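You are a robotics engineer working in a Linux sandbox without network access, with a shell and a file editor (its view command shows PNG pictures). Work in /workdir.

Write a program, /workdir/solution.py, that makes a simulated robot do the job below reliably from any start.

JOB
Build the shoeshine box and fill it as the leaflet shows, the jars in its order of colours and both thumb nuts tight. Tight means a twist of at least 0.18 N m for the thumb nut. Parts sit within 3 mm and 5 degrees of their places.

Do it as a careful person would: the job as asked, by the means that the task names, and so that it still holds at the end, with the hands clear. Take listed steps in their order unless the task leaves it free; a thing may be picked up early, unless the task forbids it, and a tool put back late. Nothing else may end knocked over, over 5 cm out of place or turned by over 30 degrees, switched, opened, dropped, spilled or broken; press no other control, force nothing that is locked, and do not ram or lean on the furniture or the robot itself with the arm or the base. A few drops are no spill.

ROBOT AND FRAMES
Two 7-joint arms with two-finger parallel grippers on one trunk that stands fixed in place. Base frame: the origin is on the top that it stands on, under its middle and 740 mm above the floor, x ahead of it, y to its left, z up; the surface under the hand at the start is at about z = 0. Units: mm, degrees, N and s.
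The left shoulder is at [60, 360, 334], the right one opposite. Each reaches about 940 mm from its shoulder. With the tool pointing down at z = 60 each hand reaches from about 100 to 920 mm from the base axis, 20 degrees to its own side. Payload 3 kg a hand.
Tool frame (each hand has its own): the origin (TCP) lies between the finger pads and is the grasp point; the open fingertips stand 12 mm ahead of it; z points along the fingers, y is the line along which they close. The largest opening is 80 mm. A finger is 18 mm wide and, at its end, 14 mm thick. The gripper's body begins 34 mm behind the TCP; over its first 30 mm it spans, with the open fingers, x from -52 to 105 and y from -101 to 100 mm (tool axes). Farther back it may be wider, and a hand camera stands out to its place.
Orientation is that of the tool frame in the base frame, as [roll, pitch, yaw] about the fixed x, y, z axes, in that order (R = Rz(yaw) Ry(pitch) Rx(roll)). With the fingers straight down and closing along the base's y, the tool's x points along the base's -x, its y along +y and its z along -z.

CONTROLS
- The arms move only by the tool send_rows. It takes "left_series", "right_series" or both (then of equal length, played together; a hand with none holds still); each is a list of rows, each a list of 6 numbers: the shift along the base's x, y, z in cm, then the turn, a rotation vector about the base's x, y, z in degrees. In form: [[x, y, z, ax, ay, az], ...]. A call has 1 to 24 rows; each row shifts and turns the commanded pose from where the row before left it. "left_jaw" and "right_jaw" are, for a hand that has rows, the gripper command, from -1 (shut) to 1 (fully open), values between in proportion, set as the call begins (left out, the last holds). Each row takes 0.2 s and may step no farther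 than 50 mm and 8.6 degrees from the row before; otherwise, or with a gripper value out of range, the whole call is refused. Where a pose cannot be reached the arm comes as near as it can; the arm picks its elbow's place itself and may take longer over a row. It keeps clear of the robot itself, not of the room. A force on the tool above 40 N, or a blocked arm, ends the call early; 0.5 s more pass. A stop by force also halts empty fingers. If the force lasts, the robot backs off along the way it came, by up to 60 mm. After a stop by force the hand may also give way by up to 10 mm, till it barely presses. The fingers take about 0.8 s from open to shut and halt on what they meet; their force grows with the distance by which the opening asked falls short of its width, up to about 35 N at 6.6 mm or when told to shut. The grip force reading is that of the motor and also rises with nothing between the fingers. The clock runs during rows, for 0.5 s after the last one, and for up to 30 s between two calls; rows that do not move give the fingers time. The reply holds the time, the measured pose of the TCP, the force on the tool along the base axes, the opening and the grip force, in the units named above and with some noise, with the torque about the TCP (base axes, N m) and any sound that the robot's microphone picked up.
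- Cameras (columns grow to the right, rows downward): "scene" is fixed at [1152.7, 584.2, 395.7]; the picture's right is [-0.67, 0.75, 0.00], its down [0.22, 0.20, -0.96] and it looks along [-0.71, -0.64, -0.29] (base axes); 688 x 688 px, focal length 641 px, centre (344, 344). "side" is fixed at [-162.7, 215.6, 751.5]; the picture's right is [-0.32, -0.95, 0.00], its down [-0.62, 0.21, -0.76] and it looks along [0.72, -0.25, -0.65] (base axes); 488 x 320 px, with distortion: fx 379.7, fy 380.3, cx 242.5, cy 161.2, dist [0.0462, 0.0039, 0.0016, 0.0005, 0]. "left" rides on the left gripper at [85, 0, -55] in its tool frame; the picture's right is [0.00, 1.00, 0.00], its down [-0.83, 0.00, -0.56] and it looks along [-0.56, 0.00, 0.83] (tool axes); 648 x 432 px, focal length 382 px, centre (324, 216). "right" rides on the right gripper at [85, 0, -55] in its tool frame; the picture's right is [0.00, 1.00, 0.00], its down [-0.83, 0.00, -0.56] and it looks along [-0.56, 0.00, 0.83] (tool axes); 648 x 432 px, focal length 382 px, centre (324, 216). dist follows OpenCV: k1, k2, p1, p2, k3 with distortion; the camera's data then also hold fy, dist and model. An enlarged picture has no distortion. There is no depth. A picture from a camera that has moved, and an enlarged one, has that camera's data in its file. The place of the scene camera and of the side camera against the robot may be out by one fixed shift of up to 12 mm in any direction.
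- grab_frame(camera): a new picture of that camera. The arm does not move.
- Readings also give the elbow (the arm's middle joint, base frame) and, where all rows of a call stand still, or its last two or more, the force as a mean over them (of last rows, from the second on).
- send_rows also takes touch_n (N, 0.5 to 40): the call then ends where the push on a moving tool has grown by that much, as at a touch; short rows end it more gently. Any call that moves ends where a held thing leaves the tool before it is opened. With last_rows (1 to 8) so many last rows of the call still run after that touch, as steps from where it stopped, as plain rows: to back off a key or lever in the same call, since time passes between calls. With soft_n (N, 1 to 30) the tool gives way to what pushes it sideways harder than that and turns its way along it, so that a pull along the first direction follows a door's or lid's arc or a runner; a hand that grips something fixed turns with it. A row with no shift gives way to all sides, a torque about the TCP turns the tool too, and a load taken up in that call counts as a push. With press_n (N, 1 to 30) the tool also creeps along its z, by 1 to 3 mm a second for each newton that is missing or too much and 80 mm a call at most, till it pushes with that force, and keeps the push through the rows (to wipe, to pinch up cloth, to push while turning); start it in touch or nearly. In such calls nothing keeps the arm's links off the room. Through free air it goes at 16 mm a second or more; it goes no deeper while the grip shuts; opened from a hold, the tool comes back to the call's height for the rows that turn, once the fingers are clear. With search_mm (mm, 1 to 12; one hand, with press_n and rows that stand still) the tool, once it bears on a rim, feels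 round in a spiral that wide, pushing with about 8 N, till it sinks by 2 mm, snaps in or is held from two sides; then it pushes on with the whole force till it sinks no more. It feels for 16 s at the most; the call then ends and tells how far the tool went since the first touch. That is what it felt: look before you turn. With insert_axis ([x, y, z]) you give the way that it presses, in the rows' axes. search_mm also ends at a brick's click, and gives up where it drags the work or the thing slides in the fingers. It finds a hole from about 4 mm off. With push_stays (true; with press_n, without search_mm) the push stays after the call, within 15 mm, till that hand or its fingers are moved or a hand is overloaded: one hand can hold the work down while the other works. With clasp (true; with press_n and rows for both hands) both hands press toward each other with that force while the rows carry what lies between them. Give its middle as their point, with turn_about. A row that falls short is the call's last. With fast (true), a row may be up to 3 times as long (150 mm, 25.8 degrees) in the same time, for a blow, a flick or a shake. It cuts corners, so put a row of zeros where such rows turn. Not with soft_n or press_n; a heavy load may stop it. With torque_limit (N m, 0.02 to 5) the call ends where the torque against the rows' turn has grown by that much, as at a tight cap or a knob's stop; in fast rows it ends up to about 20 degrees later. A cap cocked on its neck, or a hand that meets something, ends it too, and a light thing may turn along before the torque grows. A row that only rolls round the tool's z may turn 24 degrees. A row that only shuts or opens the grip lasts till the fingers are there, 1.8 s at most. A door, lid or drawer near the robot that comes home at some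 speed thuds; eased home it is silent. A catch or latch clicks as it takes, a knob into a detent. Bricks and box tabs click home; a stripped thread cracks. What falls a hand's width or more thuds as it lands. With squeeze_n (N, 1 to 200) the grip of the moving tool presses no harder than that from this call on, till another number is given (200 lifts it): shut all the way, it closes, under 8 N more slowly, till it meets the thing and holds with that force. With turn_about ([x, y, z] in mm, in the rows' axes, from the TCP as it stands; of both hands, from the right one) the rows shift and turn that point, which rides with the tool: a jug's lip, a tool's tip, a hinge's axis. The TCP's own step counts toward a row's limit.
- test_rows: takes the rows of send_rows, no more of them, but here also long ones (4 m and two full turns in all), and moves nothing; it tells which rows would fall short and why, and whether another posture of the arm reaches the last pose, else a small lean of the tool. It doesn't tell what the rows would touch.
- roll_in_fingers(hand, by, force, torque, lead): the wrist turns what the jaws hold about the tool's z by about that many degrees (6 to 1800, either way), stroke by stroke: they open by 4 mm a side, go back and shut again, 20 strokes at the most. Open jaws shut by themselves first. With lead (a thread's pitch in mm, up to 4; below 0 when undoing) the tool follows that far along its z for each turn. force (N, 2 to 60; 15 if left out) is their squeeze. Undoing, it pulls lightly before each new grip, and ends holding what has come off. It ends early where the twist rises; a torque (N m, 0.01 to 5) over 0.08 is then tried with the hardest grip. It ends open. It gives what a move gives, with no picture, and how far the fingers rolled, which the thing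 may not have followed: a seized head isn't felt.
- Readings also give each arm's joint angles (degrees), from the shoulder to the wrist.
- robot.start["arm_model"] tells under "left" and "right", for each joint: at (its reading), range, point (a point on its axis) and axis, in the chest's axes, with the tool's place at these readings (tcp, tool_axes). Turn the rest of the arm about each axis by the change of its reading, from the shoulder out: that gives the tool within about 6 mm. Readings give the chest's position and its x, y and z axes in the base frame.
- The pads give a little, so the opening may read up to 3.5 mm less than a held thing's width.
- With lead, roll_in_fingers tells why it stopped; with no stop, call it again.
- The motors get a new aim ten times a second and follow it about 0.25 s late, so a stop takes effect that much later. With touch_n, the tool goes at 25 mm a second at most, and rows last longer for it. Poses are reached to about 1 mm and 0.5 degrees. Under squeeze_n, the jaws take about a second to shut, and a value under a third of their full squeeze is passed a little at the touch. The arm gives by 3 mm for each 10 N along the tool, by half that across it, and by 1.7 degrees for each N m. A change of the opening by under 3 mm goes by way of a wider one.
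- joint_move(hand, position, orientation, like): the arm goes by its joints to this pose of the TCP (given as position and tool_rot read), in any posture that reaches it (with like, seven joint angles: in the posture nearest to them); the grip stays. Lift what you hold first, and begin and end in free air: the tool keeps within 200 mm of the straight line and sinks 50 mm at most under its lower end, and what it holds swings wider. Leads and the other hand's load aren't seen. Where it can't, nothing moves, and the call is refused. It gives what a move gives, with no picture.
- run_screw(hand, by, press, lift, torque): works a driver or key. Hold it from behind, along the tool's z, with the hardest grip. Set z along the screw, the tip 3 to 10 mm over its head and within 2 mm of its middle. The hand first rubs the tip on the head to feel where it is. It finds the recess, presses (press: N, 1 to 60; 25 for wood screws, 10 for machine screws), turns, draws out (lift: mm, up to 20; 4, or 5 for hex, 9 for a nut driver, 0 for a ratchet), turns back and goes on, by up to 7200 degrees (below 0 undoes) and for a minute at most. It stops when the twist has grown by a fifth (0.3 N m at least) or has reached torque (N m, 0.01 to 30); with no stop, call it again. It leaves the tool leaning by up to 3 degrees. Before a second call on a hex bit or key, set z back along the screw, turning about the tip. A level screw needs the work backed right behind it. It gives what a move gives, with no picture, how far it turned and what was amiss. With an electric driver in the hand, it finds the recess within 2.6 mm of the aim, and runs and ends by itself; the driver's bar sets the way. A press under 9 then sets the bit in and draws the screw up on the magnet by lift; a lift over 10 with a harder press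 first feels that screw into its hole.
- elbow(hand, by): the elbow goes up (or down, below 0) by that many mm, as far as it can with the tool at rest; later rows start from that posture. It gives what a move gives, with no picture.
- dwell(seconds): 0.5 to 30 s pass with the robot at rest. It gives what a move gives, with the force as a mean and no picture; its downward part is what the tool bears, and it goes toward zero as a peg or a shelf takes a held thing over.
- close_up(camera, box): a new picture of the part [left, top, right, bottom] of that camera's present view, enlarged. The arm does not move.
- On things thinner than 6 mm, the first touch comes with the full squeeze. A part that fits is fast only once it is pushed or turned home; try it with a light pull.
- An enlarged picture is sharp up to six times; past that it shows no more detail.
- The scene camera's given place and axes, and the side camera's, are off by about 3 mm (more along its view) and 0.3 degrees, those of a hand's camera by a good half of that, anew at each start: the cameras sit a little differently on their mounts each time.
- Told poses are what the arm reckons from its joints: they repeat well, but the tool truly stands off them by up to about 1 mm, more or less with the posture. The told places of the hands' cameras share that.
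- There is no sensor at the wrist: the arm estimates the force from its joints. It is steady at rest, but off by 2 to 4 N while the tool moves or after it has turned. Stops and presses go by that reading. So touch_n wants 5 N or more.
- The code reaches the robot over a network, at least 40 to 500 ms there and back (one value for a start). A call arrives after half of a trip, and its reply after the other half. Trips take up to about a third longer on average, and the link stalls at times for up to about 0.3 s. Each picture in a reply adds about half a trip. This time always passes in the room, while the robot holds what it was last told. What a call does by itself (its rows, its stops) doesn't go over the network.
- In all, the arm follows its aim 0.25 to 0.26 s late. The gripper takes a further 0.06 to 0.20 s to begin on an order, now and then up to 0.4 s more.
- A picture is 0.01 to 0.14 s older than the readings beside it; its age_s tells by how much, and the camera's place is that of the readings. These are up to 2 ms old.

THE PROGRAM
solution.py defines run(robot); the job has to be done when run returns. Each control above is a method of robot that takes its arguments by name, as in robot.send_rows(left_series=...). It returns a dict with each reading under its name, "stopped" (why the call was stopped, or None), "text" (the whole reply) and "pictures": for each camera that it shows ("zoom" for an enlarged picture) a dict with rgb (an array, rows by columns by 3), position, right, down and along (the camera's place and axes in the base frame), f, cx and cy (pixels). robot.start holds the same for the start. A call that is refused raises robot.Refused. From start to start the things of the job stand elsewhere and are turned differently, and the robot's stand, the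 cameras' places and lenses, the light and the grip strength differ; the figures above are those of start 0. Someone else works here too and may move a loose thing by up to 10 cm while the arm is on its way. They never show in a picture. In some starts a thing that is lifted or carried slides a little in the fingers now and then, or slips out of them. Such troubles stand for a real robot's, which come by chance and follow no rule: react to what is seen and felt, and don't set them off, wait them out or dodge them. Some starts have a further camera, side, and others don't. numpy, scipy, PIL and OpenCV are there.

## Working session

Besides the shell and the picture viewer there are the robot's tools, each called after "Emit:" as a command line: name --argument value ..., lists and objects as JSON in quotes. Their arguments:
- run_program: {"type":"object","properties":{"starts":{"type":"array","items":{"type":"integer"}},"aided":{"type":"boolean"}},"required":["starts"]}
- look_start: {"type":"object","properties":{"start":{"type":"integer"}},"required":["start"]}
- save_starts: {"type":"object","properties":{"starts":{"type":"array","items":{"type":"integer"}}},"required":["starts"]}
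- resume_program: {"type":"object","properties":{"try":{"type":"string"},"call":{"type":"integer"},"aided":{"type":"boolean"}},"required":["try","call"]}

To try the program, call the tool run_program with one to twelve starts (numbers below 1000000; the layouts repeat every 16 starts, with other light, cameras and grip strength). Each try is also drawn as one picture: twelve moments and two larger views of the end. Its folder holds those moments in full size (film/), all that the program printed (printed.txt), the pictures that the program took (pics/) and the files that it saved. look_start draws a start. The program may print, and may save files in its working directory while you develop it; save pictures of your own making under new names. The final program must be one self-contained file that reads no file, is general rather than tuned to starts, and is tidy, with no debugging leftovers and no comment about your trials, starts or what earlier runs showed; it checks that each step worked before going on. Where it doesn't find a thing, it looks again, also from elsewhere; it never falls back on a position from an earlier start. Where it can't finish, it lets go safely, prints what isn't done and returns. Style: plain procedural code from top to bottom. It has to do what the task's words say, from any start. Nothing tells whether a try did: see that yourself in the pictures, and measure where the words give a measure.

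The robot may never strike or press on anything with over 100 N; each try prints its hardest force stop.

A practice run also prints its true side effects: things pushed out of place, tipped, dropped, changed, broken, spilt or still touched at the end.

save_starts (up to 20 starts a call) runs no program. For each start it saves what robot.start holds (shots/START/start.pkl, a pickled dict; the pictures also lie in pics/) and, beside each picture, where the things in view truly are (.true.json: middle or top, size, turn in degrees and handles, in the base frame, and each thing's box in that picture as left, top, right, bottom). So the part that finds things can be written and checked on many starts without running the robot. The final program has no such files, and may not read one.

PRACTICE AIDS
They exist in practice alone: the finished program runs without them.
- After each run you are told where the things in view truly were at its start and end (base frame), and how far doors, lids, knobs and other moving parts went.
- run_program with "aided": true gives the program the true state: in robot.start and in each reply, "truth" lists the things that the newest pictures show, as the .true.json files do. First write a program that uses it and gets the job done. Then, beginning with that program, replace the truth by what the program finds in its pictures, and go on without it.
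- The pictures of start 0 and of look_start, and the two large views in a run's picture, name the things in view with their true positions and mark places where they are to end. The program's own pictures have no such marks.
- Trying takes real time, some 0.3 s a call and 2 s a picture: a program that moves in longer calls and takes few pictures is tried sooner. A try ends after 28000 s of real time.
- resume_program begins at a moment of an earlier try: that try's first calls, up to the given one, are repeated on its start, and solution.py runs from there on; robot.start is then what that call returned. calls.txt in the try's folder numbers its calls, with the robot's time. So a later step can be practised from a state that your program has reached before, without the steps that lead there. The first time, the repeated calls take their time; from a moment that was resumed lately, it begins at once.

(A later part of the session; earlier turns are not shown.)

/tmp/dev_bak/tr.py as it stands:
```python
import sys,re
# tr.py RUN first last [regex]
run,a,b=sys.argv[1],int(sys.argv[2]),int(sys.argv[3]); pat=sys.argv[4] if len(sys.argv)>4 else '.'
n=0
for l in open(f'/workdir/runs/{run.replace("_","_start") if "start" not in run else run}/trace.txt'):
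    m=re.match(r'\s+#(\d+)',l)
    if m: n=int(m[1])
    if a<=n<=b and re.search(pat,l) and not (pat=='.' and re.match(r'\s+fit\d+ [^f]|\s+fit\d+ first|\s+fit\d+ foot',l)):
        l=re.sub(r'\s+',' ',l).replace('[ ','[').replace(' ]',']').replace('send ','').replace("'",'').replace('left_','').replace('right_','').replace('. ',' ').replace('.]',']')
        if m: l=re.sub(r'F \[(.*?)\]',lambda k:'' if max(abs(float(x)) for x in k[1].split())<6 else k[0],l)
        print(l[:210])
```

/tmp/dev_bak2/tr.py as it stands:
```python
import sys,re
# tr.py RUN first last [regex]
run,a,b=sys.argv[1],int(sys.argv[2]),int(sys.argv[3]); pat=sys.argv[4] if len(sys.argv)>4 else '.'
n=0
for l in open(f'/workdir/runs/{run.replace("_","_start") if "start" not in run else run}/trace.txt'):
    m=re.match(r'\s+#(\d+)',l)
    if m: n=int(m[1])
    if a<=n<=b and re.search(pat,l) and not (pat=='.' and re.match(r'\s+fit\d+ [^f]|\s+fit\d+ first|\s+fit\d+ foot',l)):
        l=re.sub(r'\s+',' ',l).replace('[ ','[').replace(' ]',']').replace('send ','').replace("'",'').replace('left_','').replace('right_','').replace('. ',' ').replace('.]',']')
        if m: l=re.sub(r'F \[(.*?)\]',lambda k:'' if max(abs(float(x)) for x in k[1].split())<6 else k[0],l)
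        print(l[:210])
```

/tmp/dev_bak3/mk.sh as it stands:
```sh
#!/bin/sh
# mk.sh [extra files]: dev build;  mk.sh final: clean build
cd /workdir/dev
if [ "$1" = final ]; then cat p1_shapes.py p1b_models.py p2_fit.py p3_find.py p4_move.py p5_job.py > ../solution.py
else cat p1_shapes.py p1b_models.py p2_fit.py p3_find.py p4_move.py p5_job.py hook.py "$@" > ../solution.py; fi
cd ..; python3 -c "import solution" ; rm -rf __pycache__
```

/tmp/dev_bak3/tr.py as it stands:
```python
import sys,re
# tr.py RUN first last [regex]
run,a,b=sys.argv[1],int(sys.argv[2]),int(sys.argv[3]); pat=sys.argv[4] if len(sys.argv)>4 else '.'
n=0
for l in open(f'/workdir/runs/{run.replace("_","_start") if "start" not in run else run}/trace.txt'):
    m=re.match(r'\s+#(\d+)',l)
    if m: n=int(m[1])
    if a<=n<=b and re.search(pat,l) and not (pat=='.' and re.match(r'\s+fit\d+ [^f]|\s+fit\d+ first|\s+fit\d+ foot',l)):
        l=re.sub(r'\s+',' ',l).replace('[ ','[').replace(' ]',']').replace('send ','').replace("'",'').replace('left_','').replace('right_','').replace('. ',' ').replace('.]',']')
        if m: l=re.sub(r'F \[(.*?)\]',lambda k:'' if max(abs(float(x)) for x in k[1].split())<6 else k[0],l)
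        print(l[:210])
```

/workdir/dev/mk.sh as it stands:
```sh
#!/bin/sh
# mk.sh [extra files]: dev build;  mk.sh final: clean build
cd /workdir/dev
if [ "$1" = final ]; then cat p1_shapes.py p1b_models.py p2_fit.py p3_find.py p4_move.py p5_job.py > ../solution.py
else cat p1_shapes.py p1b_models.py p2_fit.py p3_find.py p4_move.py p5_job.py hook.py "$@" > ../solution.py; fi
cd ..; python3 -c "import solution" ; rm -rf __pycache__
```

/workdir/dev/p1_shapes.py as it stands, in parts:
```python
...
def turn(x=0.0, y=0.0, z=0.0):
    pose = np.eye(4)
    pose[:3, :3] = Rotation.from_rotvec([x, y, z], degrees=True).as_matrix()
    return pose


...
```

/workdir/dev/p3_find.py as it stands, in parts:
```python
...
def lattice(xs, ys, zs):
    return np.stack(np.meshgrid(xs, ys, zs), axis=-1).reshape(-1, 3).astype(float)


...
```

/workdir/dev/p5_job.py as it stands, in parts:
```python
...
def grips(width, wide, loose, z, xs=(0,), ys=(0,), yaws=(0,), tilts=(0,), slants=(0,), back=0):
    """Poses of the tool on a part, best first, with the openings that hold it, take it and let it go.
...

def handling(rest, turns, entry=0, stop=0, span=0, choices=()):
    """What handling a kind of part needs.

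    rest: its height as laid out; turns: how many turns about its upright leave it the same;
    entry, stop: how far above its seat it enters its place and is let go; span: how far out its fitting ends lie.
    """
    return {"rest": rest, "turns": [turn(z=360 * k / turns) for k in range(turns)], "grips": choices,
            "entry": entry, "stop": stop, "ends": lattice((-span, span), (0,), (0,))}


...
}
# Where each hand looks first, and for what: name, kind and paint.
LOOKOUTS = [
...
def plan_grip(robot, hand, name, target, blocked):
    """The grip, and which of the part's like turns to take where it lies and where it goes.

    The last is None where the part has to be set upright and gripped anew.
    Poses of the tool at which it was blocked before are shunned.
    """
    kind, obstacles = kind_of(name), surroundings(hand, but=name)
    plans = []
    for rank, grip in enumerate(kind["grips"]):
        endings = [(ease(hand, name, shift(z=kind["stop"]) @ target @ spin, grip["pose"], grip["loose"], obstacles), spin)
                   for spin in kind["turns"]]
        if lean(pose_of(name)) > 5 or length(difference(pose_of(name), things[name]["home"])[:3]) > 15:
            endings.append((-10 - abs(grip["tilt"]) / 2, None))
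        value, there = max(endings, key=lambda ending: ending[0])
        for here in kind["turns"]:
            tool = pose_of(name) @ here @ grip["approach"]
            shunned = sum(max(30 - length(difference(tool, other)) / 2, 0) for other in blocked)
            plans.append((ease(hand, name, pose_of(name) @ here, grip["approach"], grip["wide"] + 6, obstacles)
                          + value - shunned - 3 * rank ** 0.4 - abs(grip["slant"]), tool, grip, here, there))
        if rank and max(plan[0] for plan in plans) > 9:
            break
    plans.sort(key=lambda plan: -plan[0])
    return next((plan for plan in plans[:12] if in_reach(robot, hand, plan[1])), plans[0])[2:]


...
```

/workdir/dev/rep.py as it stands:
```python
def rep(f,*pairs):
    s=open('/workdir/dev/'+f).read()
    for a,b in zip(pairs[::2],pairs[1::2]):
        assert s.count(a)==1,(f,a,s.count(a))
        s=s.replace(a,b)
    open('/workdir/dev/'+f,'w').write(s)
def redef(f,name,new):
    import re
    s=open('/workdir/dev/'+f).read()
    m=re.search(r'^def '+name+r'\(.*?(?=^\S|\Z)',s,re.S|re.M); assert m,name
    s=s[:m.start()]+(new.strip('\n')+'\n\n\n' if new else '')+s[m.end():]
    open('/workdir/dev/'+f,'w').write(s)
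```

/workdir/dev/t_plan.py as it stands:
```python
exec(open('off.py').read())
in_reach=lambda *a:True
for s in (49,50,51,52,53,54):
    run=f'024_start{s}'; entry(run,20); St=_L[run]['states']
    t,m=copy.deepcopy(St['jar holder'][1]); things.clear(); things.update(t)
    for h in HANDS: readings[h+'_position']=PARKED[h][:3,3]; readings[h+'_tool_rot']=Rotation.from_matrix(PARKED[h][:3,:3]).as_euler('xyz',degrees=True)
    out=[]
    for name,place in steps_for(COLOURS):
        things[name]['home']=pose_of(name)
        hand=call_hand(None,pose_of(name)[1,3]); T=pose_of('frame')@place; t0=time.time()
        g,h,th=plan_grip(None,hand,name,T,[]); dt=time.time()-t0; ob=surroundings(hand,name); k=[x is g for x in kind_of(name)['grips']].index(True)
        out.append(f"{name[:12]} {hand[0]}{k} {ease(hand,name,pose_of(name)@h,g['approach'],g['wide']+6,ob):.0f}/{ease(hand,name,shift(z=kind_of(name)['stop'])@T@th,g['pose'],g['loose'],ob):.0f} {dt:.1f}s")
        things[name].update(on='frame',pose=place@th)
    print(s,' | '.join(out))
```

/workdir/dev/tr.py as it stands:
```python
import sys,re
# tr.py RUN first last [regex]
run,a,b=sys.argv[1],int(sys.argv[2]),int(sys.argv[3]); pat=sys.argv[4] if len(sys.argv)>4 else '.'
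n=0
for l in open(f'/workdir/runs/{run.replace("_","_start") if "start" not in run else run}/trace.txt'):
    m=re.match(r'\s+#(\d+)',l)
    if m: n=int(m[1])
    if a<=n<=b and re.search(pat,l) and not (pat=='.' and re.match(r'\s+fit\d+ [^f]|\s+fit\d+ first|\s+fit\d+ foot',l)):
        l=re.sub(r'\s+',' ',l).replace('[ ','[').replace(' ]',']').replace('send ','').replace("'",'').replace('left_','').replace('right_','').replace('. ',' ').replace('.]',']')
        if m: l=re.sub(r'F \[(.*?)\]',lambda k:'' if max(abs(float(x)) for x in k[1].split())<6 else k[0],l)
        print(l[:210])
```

```bash
cd /workdir/dev; export OMP_NUM_THREADS=1 OPENBLAS_NUM_THREADS=1
python3 - <<'EOF'
from rep import *
s=open('p5_job.py').read()
a=s.index('def handling'); b=s.index('# Where each hand looks first')
s=s[:a]+'''def handling(rest, turns, entry=0, stop=0, span=0, usual=(), spare=()):
    """What handling a kind of part needs.

    rest: its height as laid out; turns: how many turns about its upright leave it the same;
    entry, stop: how far above its seat it enters its place and is let go; span: how far out its fitting ends lie;
    usual, spare: its grips, and further ones for when it lies askew or hemmed in.
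    """
    choices = [{**grip, "handicap": 3 * rank ** 0.4 + 8 * (rank >= len(usual)) + abs(grip["slant"]) / 2}
               for rank, grip in enumerate([*usual, *spare])]
    return {"rest": rest, "turns": [turn(z=360 * k / turns) for k in range(turns)], "grips": choices,
            "entry": entry, "stop": stop, "ends": lattice((-span, span), (0,), (0,))}


KINDS = {
    "frame": handling(0, 2),
    "leaflet": handling(2, 1),
    "jar holder": handling(9, 2, 10, 0, 104,
                           grips(56, 68, 64, 15, [28]) + grips(24, 38, 32, 16, [34, -34], yaws=[90], tilts=[0, 20, -15]),
                           grips(56, 72, 62, 8, [0, 30, -30], tilts=[0, 20, -15], slants=[0, 12, -12], back=7)),
    "brush holder": handling(9, 2, 10, 0, 104,
                             grips(56, 67, 59, 18, [33]) + grips(7, 22, 14, 18, [20], [24.5, -24.5]),
                             grips(7, 26, 14, 18, [0, 30, -30], [24.5, -24.5], tilts=[0, 20, -15], slants=[0, 15, -15])),
    "jar": handling(9, 24, 16, 0, 0,
                    grips(45, 60, 52, 33, tilts=[0, 20]),
                    grips(45, 62, 52, 26, tilts=range(-175, 180, 10))),
    "dauber": handling(9, 24, 16, 0, 0,
                       grips(24.6, 42, 36, 84),
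                       grips(24.6, 42, 36, 83, tilts=range(-75, 80, 10), back=5)),
    "brush": handling(9, 2, 16, 0, 55,
                      grips(40, 56, 47, 32.5, [0, 20, -20], tilts=[15]),
                      grips(40, 56, 47, 32.5, [0, 20, -20], tilts=[15, 0, 30], slants=[0, 12, -12])),
    "end panel": handling(9, 2, 56, 0, 70,
                          grips(6, 24, 14, 104, [-20], tilts=[25]),
                          grips(6, 30, 14, 104, [0], tilts=[25, 0, -15], slants=[0, 20, -20])),
    "side panel": handling(9, 2, 56, 22, 124,
                           grips(6, 24, 9.5, 40, [56], tilts=[20]),
                           grips(6, 26, 9.5, 48, [40, 0, -40], tilts=[20, 0], slants=[0, 20, -20])),
    "top bar": handling(17, 2, 26, 0, 112,
                        grips(44, 58, 58, 9, [20, -20, 55, -55], tilts=[20]),
                        grips(44, 60, 58, 6, [20, -20], tilts=[0, 20], slants=[0, 12, -12], back=8)),
    "nut": handling(9, 12, 6.5, 0, 0,
                    grips(26, 38, 38, 14.5, yaws=[15]),
                    grips(26, 38, 38, 9.5, yaws=[15], tilts=range(-175, 180, 10), back=7)),
    "footrest": handling(12, 1, 10.5, 0, 35,
                         grips(36, 52, 52, 27, [-18], yaws=[0, 180]),
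                         grips(36, 52, 52, 27, [-18], yaws=[0, 180], slants=[15, -15])),
}
'''+s[b:]
open('p5_job.py','w').write(s)
rep('p5_job.py','+ value - shunned - 3 * rank ** 0.4 - abs(grip["slant"]), tool','+ value - shunned - grip["handicap"], tool',
'if rank and max(plan[0] for plan in plans) > 9:','if max(plan[0] for plan in plans) > 22 - grip["handicap"]:',
'for rank, grip in enumerate(kind["grips"]):','for grip in kind["grips"]:')
EOF
grep -n '"brush":' /tmp/dev_bak3/p5_job.py; python3 t_plan.py | head -3; ./mk.sh x_drop.py
```

```text
30:    "brush": handling(9, 2, 16, 0, 55, grips(40, 56, 47, 32.5, [0, 20, -20], tilts=[15, 0, 30], slants=[0, 12, -12])),
49 jar holder l0 14/14 0.1s | brush holder l0 -3/14 0.2s | black jar l0 14/4 1.0s | red jar l0 12/14 0.5s | blue jar l1 14/8 0.9s | brush l0 11/14 0.1s | first dauber l0 14/9 0.3s | second daube l0 14/13 0.3s | first end pa r0 14/10 0.1s | second end p r0 14/10 0.0s | first side p r0 14/9 0.1s | second side  r0 14/11 0.0s | top bar r1 14/14 0.1s | first nut r0 13/14 0.2s | second nut r0 14/14 0.2s | footrest r1 14/14 0.0s
50 jar holder l0 14/14 0.1s | brush holder l0 -3/14 0.2s | black jar l0 14/4 0.9s | red jar l0 12/14 0.5s | blue jar l1 13/8 1.0s | brush l0 11/14 0.1s | first dauber l0 14/9 0.3s | second daube l0 14/13 0.3s | first end pa r0 14/10 0.0s | second end p r0 14/10 0.0s | first side p r0 14/9 0.0s | second side  r0 14/11 0.0s | top bar r1 14/14 0.1s | first nut r0 14/14 0.2s | second nut r0 14/14 0.2s | footrest r1 14/14 0.0s
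51 jar holder l0 14/13 0.1s | brush holder l0 -3/13 0.2s | black jar l0 14/4 0.9s | red jar l0 12/13 0.5s | blue jar l1 13/8 1.0s | brush l0 11/13 0.1s | first dauber l0 14/9 0.4s | second daube l0 14/12 0.3s | first end pa r0 14/10 0.0s | second end p r0 14/10 0.0s | first side p r0 14/9 0.1s | second side  r0 14/12 0.0s | top bar r1 14/14 0.1s | first nut r0 14/14 0.2s | second nut r0 13/14 0.2s | footrest r1 14/14 0.0s
```

Emit:
run_program --starts '[1,2,3,4]' --aided true

```text
start 1: the program ran to its end; ended at 3787 s after 1666 calls; force stops 0; side effects: sb jar red was dropped, not set down; sb side1 was dropped, not set down; sb jar blue was dropped, not set down; sb bar was dropped, not set down; sb brush rack was dropped, not set down; sb end1 was dropped, not set down; picture: runs/025_start1/film.png
truly, at the start (base frame, mm): shine box frame middle [480.0, -88.0, 81.0], turned 89.0 degrees; side panel middle [500.0, -403.0, 34.0], turned 90.0 degrees; end panel middle [412.0, -403.0, 70.0], turned 90.0 degrees; dauber middle [361.0, 272.0, 61.0], turned -88.0 degrees; side panel middle [456.0, -403.0, 34.0], turned 90.0 degrees; end panel middle [368.0, -403.0, 70.0], turned 90.0 degrees; dauber middle [359.0, 327.0, 61.0], turned -88.0 degrees; jar holder middle [615.0, 226.0, 17.0], turned 92.0 degrees; brush holder middle [529.0, 223.0, 17.0], turned 92.0 degrees; black shoe cream jar middle [446.0, 220.0, 33.0], turned -88.0 degrees; red shoe cream jar middle [443.0, 305.0, 33.0], turned -88.0 degrees; blue shoe cream jar middle [449.0, 135.0, 33.0], turned -88.0 degrees; buffing brush middle [365.0, 158.0, 29.0], turned 92.0 degrees; top bar middle [560.0, -403.0, 23.0], turned 90.0 degrees; footrest middle [637.0, -448.0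, 28.0], turned 90.0 degrees; thumb nut middle [637.0, -341.0, 16.0], turned -90.0 degrees
truly, at the end (base frame, mm): shine box frame middle [454.0, -431.0, 106.0], turned 50.0 degrees; side panel middle [509.0, -479.0, 61.0], turned 50.0 degrees; end panel middle [269.0, -327.0, 7.0], turned -172.0 degrees; dauber middle [486.0, -343.0, 89.0], turned -94.0 degrees; side panel middle [395.0, -382.0, 68.0], turned 50.0 degrees; end panel middle [357.0, -433.0, 26.0], turned -134.0 degrees; dauber middle [376.0, -473.0, 96.0], turned -120.0 degrees; jar holder middle [478.0, -455.0, 46.0], turned 50.0 degrees; brush holder middle [424.0, -408.0, 49.0], turned 50.0 degrees; black shoe cream jar middle [435.0, -506.0, 64.0], turned -137.0 degrees; red shoe cream jar middle [479.0, -454.0, 62.0], turned -84.0 degrees; blue shoe cream jar middle [522.0, -403.0, 59.0], turned -128.0 degrees; buffing brush middle [425.0, -407.0, 60.0], turned 49.0 degrees; top bar middle [582.0, -480.0, 62.0], turned 102.0 degrees; footrest middle [638.0, -448.0, 28.0], turned 90.0 degrees; thumb nut middle [637.0, -341.0, 16.0], turned -90.0 degrees
last: ['top bar'] jar holder@66+; brush holder@115+; black jar@166+; red jar@218+; blue jar@266+; brush@315+; 1dauber@375+; 2dauber@431+; 1end panel@556 FAIL; 2end panel@694 FAIL; 1side panel@811+; 2side panel@1013+; top bar@1073 FAIL

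start 2: the program ran to its end; ended at 3781 s after 1487 calls; force stops 1, the hardest at 46 N; side effects: sb jar rack was dropped, not set down; sb bar was dropped, not set down; sb end1 was dropped, not set down; sb side0 was dropped, not set down; sb jar red was dropped, not set down; sb end0 was dropped, not set down; picture: runs/025_start2/film.png
truly, at the start (base frame, mm): shine box frame middle [500.0, -93.0, 81.0], turned 90.0 degrees; side panel middle [500.0, -403.0, 34.0], turned 90.0 degrees; end panel middle [412.0, -403.0, 70.0], turned 90.0 degrees; dauber middle [389.0, 262.0, 61.0], turned -86.0 degrees; side panel middle [456.0, -403.0, 34.0], turned 90.0 degrees; end panel middle [368.0, -403.0, 70.0], turned 90.0 degrees; dauber middle [385.0, 316.0, 61.0], turned -86.0 degrees; jar holder middle [644.0, 225.0, 17.0], turned 94.0 degrees; brush holder middle [559.0, 219.0, 17.0], turned 94.0 degrees; black shoe cream jar middle [476.0, 213.0, 33.0], turned -86.0 degrees; red shoe cream jar middle [470.0, 298.0, 33.0], turned -86.0 degrees; blue shoe cream jar middle [482.0, 128.0, 33.0], turned -86.0 degrees; buffing brush middle [397.0, 147.0, 29.0], turned 94.0 degrees; top bar middle [560.0, -403.0, 23.0], turned 90.0 degrees; footrest middle [637.0, -448.0, 28.0], turned 90.0 degrees; thumb nut middle [637.0, -341.0, 16.0], turned -90.0 degrees
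truly, at the end (base frame, mm): shine box frame middle [499.0, -94.0, 81.0], turned 90.0 degrees; side panel middle [575.0, -94.0, 39.0], turned 90.0 degrees; end panel middle [500.0, 36.0, 75.0], turned 0.0 degrees; dauber middle [464.0, -9.0, 66.0], turned -131.0 degrees; side panel middle [424.0, -94.0, 39.0], turned 90.0 degrees; end panel middle [390.0, -387.0, 26.0], turned 115.0 degrees; dauber middle [467.0, -182.0, 66.0], turned 180.0 degrees; jar holder middle [535.0, -94.0, 22.0], turned 90.0 degrees; brush holder middle [464.0, -94.0, 22.0], turned 90.0 degrees; black shoe cream jar middle [534.0, -163.0, 38.0], turned -97.0 degrees; red shoe cream jar middle [535.0, -94.0, 38.0], turned -21.0 degrees; blue shoe cream jar middle [535.0, -26.0, 38.0], turned -53.0 degrees; buffing brush middle [464.0, -94.0, 34.0], turned 91.0 degrees; top bar middle [500.0, -94.0, 131.0], turned 90.0 degrees; footrest middle [640.0, -448.0, 28.0], turned 90.0 degrees; thumb nut middle [640.0, -341.0, 16.0], turned -90.0 degrees
last: ['top bar'] jar holder@66+; brush holder@128+; black jar@179+; red jar@227+; blue jar@275+; brush@324+; 1dauber@379+; 2dauber@436+; 1end panel@493+; 2end panel@595 FAIL; 1side panel@1003+; 2side panel@1061+; top bar@1119 FAIL

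start 3: the program ran to its end; ended at 4842 s after 1906 calls; force stops 17, the hardest at 85 N; side effects: sb side1 was dropped, not set down; sb jar red was dropped, not set down; sb jar blue was dropped, not set down; sb end0 was dropped, not set down; sb brush rack was dropped, not set down; sb end1 was dropped, not set down; picture: runs/025_start3/film.png
truly, at the start (base frame, mm): shine box frame middle [474.0, -86.0, 81.0], turned 85.0 degrees; side panel middle [500.0, -403.0, 34.0], turned 90.0 degrees; end panel middle [412.0, -403.0, 70.0], turned 90.0 degrees; dauber middle [385.0, 272.0, 61.0], turned -90.0 degrees; side panel middle [456.0, -403.0, 34.0], turned 90.0 degrees; end panel middle [368.0, -403.0, 70.0], turned 90.0 degrees; dauber middle [385.0, 327.0, 61.0], turned -90.0 degrees; jar holder middle [637.0, 217.0, 17.0], turned 90.0 degrees; brush holder middle [551.0, 217.0, 17.0], turned 90.0 degrees; black shoe cream jar middle [468.0, 217.0, 33.0], turned -90.0 degrees; red shoe cream jar middle [468.0, 302.0, 33.0], turned -90.0 degrees; blue shoe cream jar middle [468.0, 132.0, 33.0], turned -90.0 degrees; buffing brush middle [385.0, 157.0, 29.0], turned 90.0 degrees; top bar middle [560.0, -403.0, 23.0], turned 90.0 degrees; footrest middle [637.0, -448.0, 28.0], turned 90.0 degrees; thumb nut middle [637.0, -341.0, 16.0], turned -90.0 degrees
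truly, at the end (base frame, mm): shine box frame middle [472.0, -87.0, 81.0], turned 85.0 degrees; side panel middle [397.0, -80.0, 39.0], turned 85.0 degrees; end panel middle [483.0, 42.0, 75.0], turned -5.0 degrees; dauber middle [454.0, 95.0, 18.0], turned 46.0 degrees; side panel middle [487.0, -384.0, 26.0], turned 90.0 degrees; end panel middle [462.0, -215.0, 75.0], turned -4.0 degrees; dauber middle [430.0, -168.0, 66.0], turned 163.0 degrees; jar holder middle [507.0, -90.0, 22.0], turned 85.0 degrees; brush holder middle [437.0, -84.0, 22.0], turned 85.0 degrees; black shoe cream jar middle [502.0, -157.0, 38.0], turned -107.0 degrees; red shoe cream jar middle [507.0, -90.0, 38.0], turned 127.0 degrees; blue shoe cream jar middle [469.0, 135.0, 33.0], turned -90.0 degrees; buffing brush middle [456.0, -25.0, 50.0], turned 99.0 degrees; top bar middle [568.0, -403.0, 23.0], turned 89.0 degrees; footrest middle [645.0, -449.0, 28.0], turned 89.0 degrees; thumb nut middle [646.0, -341.0, 16.0], turned -90.0 degrees
last: ['top bar'] jar holder@66+; brush holder@135+; black jar@190+; red jar@260+; blue jar@405 FAIL; brush@617 FAIL; 1dauber@830+; 2dauber@944 FAIL; 1end panel@1237+; 2end panel@1325+; 1side panel@1386+

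start 4: the program ran to its end; ended at 5076 s after 2065 calls; force stops 8, the hardest at 71 N; side effects: sb bar was dropped, not set down; sb jar red was dropped, not set down; sb side1 was dropped, not set down; sb side0 was dropped, not set down; sb jar blue was dropped, not set down; sb jar rack was dropped, not set down; picture: runs/025_start4/film.png
truly, at the start (base frame, mm): shine box frame middle [478.0, -88.0, 81.0], turned 90.0 degrees; side panel middle [500.0, -403.0, 34.0], turned 90.0 degrees; end panel middle [412.0, -403.0, 70.0], turned 90.0 degrees; dauber middle [385.0, 272.0, 61.0], turned -90.0 degrees; side panel middle [456.0, -403.0, 34.0], turned 90.0 degrees; end panel middle [368.0, -403.0, 70.0], turned 90.0 degrees; dauber middle [385.0, 327.0, 61.0], turned -90.0 degrees; jar holder middle [637.0, 217.0, 17.0], turned 90.0 degrees; brush holder middle [551.0, 217.0, 17.0], turned 90.0 degrees; black shoe cream jar middle [468.0, 217.0, 33.0], turned -90.0 degrees; red shoe cream jar middle [468.0, 302.0, 33.0], turned -90.0 degrees; blue shoe cream jar middle [468.0, 132.0, 33.0], turned -90.0 degrees; buffing brush middle [385.0, 157.0, 29.0], turned 90.0 degrees; top bar middle [560.0, -403.0, 23.0], turned 90.0 degrees; footrest middle [637.0, -448.0, 28.0], turned 90.0 degrees; thumb nut middle [637.0, -341.0, 16.0], turned -90.0 degrees
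truly, at the end (base frame, mm): shine box frame middle [480.0, -88.0, 81.0], turned 90.0 degrees; side panel middle [399.0, -308.0, 35.0], turned 60.0 degrees; end panel middle [480.0, 41.0, 75.0], turned 0.0 degrees; dauber middle [451.0, 96.0, 20.0], turned -178.0 degrees; side panel middle [554.0, -88.0, 39.0], turned 90.0 degrees; end panel middle [392.0, -283.0, 15.0], turned 126.0 degrees; dauber middle [337.0, -97.0, 10.0], turned -109.0 degrees; jar holder middle [516.0, -87.0, 22.0], turned 90.0 degrees; brush holder middle [444.0, -88.0, 22.0], turned 90.0 degrees; black shoe cream jar middle [516.0, -155.0, 38.0], turned -103.0 degrees; red shoe cream jar middle [517.0, -88.0, 38.0], turned -37.0 degrees; blue shoe cream jar middle [469.0, 132.0, 32.0], turned -168.0 degrees; buffing brush middle [446.0, -88.0, 34.0], turned 90.0 degrees; top bar middle [480.0, -88.0, 130.0], turned 90.0 degrees; footrest middle [635.0, -449.0, 28.0], turned 90.0 degrees; thumb nut middle [636.0, -342.0, 16.0], turned -90.0 degrees
last: ['top bar'] jar holder@67+; brush holder@129+; black jar@177+; red jar@225+; blue jar@306 FAIL; brush@574+; 1dauber@634 FAIL; 2dauber@842 FAIL; 1end panel@1052+; 2end panel@1101 FAIL; 1side panel@1454 FAIL; 2side panel@1662+; top bar@1740 FAIL
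```

```bash
cd /workdir/dev; for s in 1 2; do echo "##### $s"; python3 tr.py 025_$s 490 3000 '==|DROP|TRUE|RESULT|> (plan|take|put|locate|inspect|set_d)' | uniq | cut -c1-130 | awk '!/TRUE/{print;next} $0!=p{print;p=$0}' | tr '\n' ';' | sed 's/;==/\n==/g; s/first //g; s/second //g; s/right,//g; s/left,//g; s/(end panel)//g; s/(side panel)//g; s/(top bar)//g; s/ > / /g'; echo; done
```

```text
##### 1
 put(dauber)=True ; inspect(dauber)=(True, True)[-0.8 -0.5 0.8 -0.7 -0.3 63.8] ;RESULT [dauber, 431, True] 
== end panel after call 541 ; plan right grip 0 in 0.1s ; take=True ;DROP end panel at [488.4 -39.6 283.1] ; put=False ; TRUE [([270.0, -326.0, 7.0], -172.0, 92), ([368.0, -403.0, 70.0], 90.0, 0)] ; locate=False ;RESULT [end panel, 556, False] 
== end panel after call 679 ; plan right grip 0 in 0.1s ; take=True ;DROP end panel at [465.9 -262.3 282.6] ; put=False ; TRUE [([269.0, -327.0, 7.0], -172.0, 92), ([357.0, -433.0, 25.0], -134.0, 94)] ; locate=False ;RESULT [end panel, 694, False] 
== side panel after call 797 ; plan right grip 2 in 0.2s ; take=True ;DROP side panel at [416.7 -176.6 377.6] ; put=False ; TRUE [([500.0, -403.0, 34.0], 90.0, 0), ([421.0, -208.0, 63.0], 90.0, 19)] ; locate=True ; plan right grip 2 in 1.0s ; take=False ; locate=True ; plan right grip 2 in 1.1s ; take=False ; locate=True ; plan right grip 2 in 1.2s ; take=False ; locate=True ; plan right grip 2 in 1.2s ; take=False ; locate=True ; plan right grip 2 in 1.2s ; take=False ; locate=True ; plan right grip 2 in 1.3s ; take=True ; put=True ; inspect=(True, True)[-0.6 -0.3 0.3 0.1 0.3 -179.9] ;RESULT [side panel, 811, True] 
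== side panel after call 998 ; plan right grip 0 in 0.1s ; take=True ;DROP side panel at [501.8 -444.4 339.8] ; put=False ; TRUE [([501.0, -403.0, 34.0], 90.0, 0), ([407.0, -87.0, 39.0], 89.0, 0)] ; locate=True ; plan right grip 0 in 0.1s ; take=True ; put=True ; inspect=(True, True)[-0.2 -0.5 0.7 -0.4 -0.4 179.9] ;RESULT [side panel, 1013, True] 
== top bar after call 1058 ; plan right grip 4 in 0.4s ; take=True ;DROP top bar at [556.6 -411 345] ; put=False ; TRUE [([561.0, -404.0, 23.0], 90.0, 0)] ; locate=True ; plan right grip 4 in 0.4s ; take=True ; put=True ; inspect=(False, np.True_)[-0.3 -0.6 10.5 0.1 -0.7 -179.9] ; plan right grip 4 in 0.7s ; take=True ; put=True ; inspect=(False, np.False_)[1.3 0.1 1.6 1.7 0.2 179.7] ; TRUE [([482.0, -89.0, 66.0], 89.0, 8)] ; locate=True ; plan right grip 4 in 1.0s ; take=True ; TRUE [([463.0, -433.0, 370.0], 51.0, 7)] ; TRUE [([463.0, -433.0, 369.0], 51.0, 8)] ; TRUE [([463.0, -433.0, 372.0], 51.0, 9)] ; locate(frame)=True ; TRUE [([453.0, -435.0, 368.0], 52.0, 10)] ; locate(frame)=True ; TRUE [([453.0, -439.0, 368.0], 53.0, 10)] ; locate(frame)=True ; TRUE [([453.0, -433.0, 368.0], 51.0, 11)] ; locate(frame)=True ; TRUE [([453.0, -434.0, 367.0], 51.0, 12)] ; locate(frame)=True ; TRUE [([453.0, -433.0, 367.0], 51.0, 11)] ; locate(frame)=True ; locate(frame)=True ; TRUE [([461.0, -434.0, 361.0], 50.0, 10)] ; locate(frame)=True ; TRUE [([458.0, -431.0, 364.0], 50.0, 3)] ; locate(frame)=True ; TRUE [([462.0, -435.0, 366.0], 50.0, 12)] ; locate(frame)=True ; TRUE [([464.0, -434.0, 367.0], 50.0, 11)] ; locate(frame)=True ; TRUE [([463.0, -435.0, 367.0], 50.0, 11)] ; TRUE [([463.0, -434.0, 367.0], 50.0, 11)] ; TRUE [([463.0, -435.0, 367.0], 50.0, 11)] ; TRUE [([463.0, -435.0, 367.0], 50.0, 12)] ; locate(frame)=False ; put=False ; set_down=None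 ; TRUE [([582.0, -480.0, 62.0], 102.0, 153)] ; locate=True ; plan right grip 1 in 0.1s ; take=False ; locate=True ; plan right grip 2 in 0.3s ; take=False ; locate=True ; plan right grip 3 in 0.6s ; take=False ; locate=True ; plan right grip 8 in 0.6s ; take=False ; locate=True ;RESULT [top bar, 1073, False] ;
##### 2
DROP end panel at [491.9 -75.4 283.4] ; put=False ; TRUE [([472.0, -163.0, 113.0], 38.0, 14), ([368.0, -403.0, 70.0], 90.0, 0)] ; locate=True ; plan right grip 0 in 0.0s ; take=True ; put=True ; inspect=(True, True)[0.1 0.4 0 0.4 0.4 0.1] ;RESULT [end panel, 493, True] 
== end panel after call 580 ; plan right grip 0 in 0.0s ; take=True ;DROP end panel at [395.5 -353.2 284.7] ; put=False ; TRUE [([500.0, 36.0, 75.0], 0.0, 0), ([431.0, -392.0, 50.0], 90.0, 66)] ; locate=True ; plan right grip 5 via home in 0.2s ; take=False ; TRUE [([500.0, 36.0, 75.0], 0.0, 0), ([421.0, -390.0, 46.0], 90.0, 68)] ; locate=True ; plan right grip 5 via home in 0.2s ; take=False ; locate=True ; plan left grip 0 in 0.3s ; take=False ; locate=True ; plan left grip 0 in 0.4s ; take=False ; locate=True ; plan left grip 0 in 0.4s ; take=False ; locate=True ; plan left grip 0 in 0.4s ; take=False ; TRUE [([500.0, 37.0, 75.0], 0.0, 0), ([421.0, -390.0, 46.0], 90.0, 68)] ; locate=True ; plan left grip 0 in 0.4s ; take=False ; locate=True ;RESULT [end panel, 595, False] 
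== side panel after call 966 ; plan right grip 0 in 0.1s ; take=False ; TRUE [([502.0, -403.0, 34.0], 90.0, 8), ([458.0, -403.0, 34.0], 90.0, 8)] ; locate=True ; plan right grip 1 in 0.1s ; take=True ;DROP side panel at [425.1 -147.3 199.3] ; put=False ; TRUE [([502.0, -403.0, 34.0], 90.0, 8), ([430.0, -156.0, 78.0], 91.0, 19)] ; locate=True ; plan right grip 3 in 0.2s ; take=True ; put=True ; inspect=(True, True)[0.6 -0 -0.1 -0.2 0.3 180] ;RESULT [side panel, 1003, True] 
== side panel after call 1046 ; plan right grip 0 in 0.0s ; take=True ;DROP side panel at [524 -375.4 204.7] ; put=False ; TRUE [([510.0, -384.0, 48.0], 90.0, 0), ([425.0, -93.0, 39.0], 90.0, 0)] ; locate=True ; plan right grip 0 in 0.1s ; take=True ; put=True ; inspect=(True, True)[-2 -0.4 0.4 0.2 -0.1 -179.9] ;RESULT [side panel, 1061, True] 
== top bar after call 1104 ; plan right grip 1 in 0.1s ; take=True ;DROP top bar at [559.3 -370.4 205.2] ; put=False ; TRUE [([562.0, -404.0, 23.0], 90.0, 0)] ; locate=True ; plan right grip 1 in 0.1s ; take=True ; put=True ; inspect=(False, np.False_)[0 -2.2 1.5 -0 0.3 -179.1] ; TRUE [([499.0, -93.0, 131.0], 90.0, 5)] ; locate=True ; plan right grip 0 in 0.1s ; take=True ; put=True ; inspect=(False, np.False_)[0 -1.7 0.4 1 -0.1 -179] ; TRUE [([500.0, -93.0, 131.0], 90.0, 5)] ; locate=True ; plan right grip 0 in 0.1s ; take=True ; put=True ; inspect=(False, np.False_)[-0.4 -2.4 1.6 -0.2 0.1 -179] ; locate=True ; plan right grip 0 in 0.1s ; take=True ; put=True ; inspect=(False, np.False_)[-0.4 -2.1 1.5 -0.1 0.1 -179.3] ; locate=True ; plan right grip 0 in 0.1s ; take=True ; put=True ; inspect=(False, np.False_)[-0.6 -1.6 1.5 -0.1 0.3 -179] ; TRUE [([499.0, -93.0, 131.0], 90.0, 5)] ; locate=True ; plan right grip 0 in 0.1s ; take=True ; put=True ; inspect=(False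, np.False_)[-0.1 -2.2 1.1 0.2 0.2 -179] ; TRUE [([500.0, -94.0, 131.0], 90.0, 5)] ; locate=True ; plan right grip 0 in 0.1s ; take=True ; put=True ; inspect=(False, np.False_)[-0.5 -2.2 1 0.4 -0.3 -179.2] ; locate=True ;RESULT [top bar, 1119, False] ;
```

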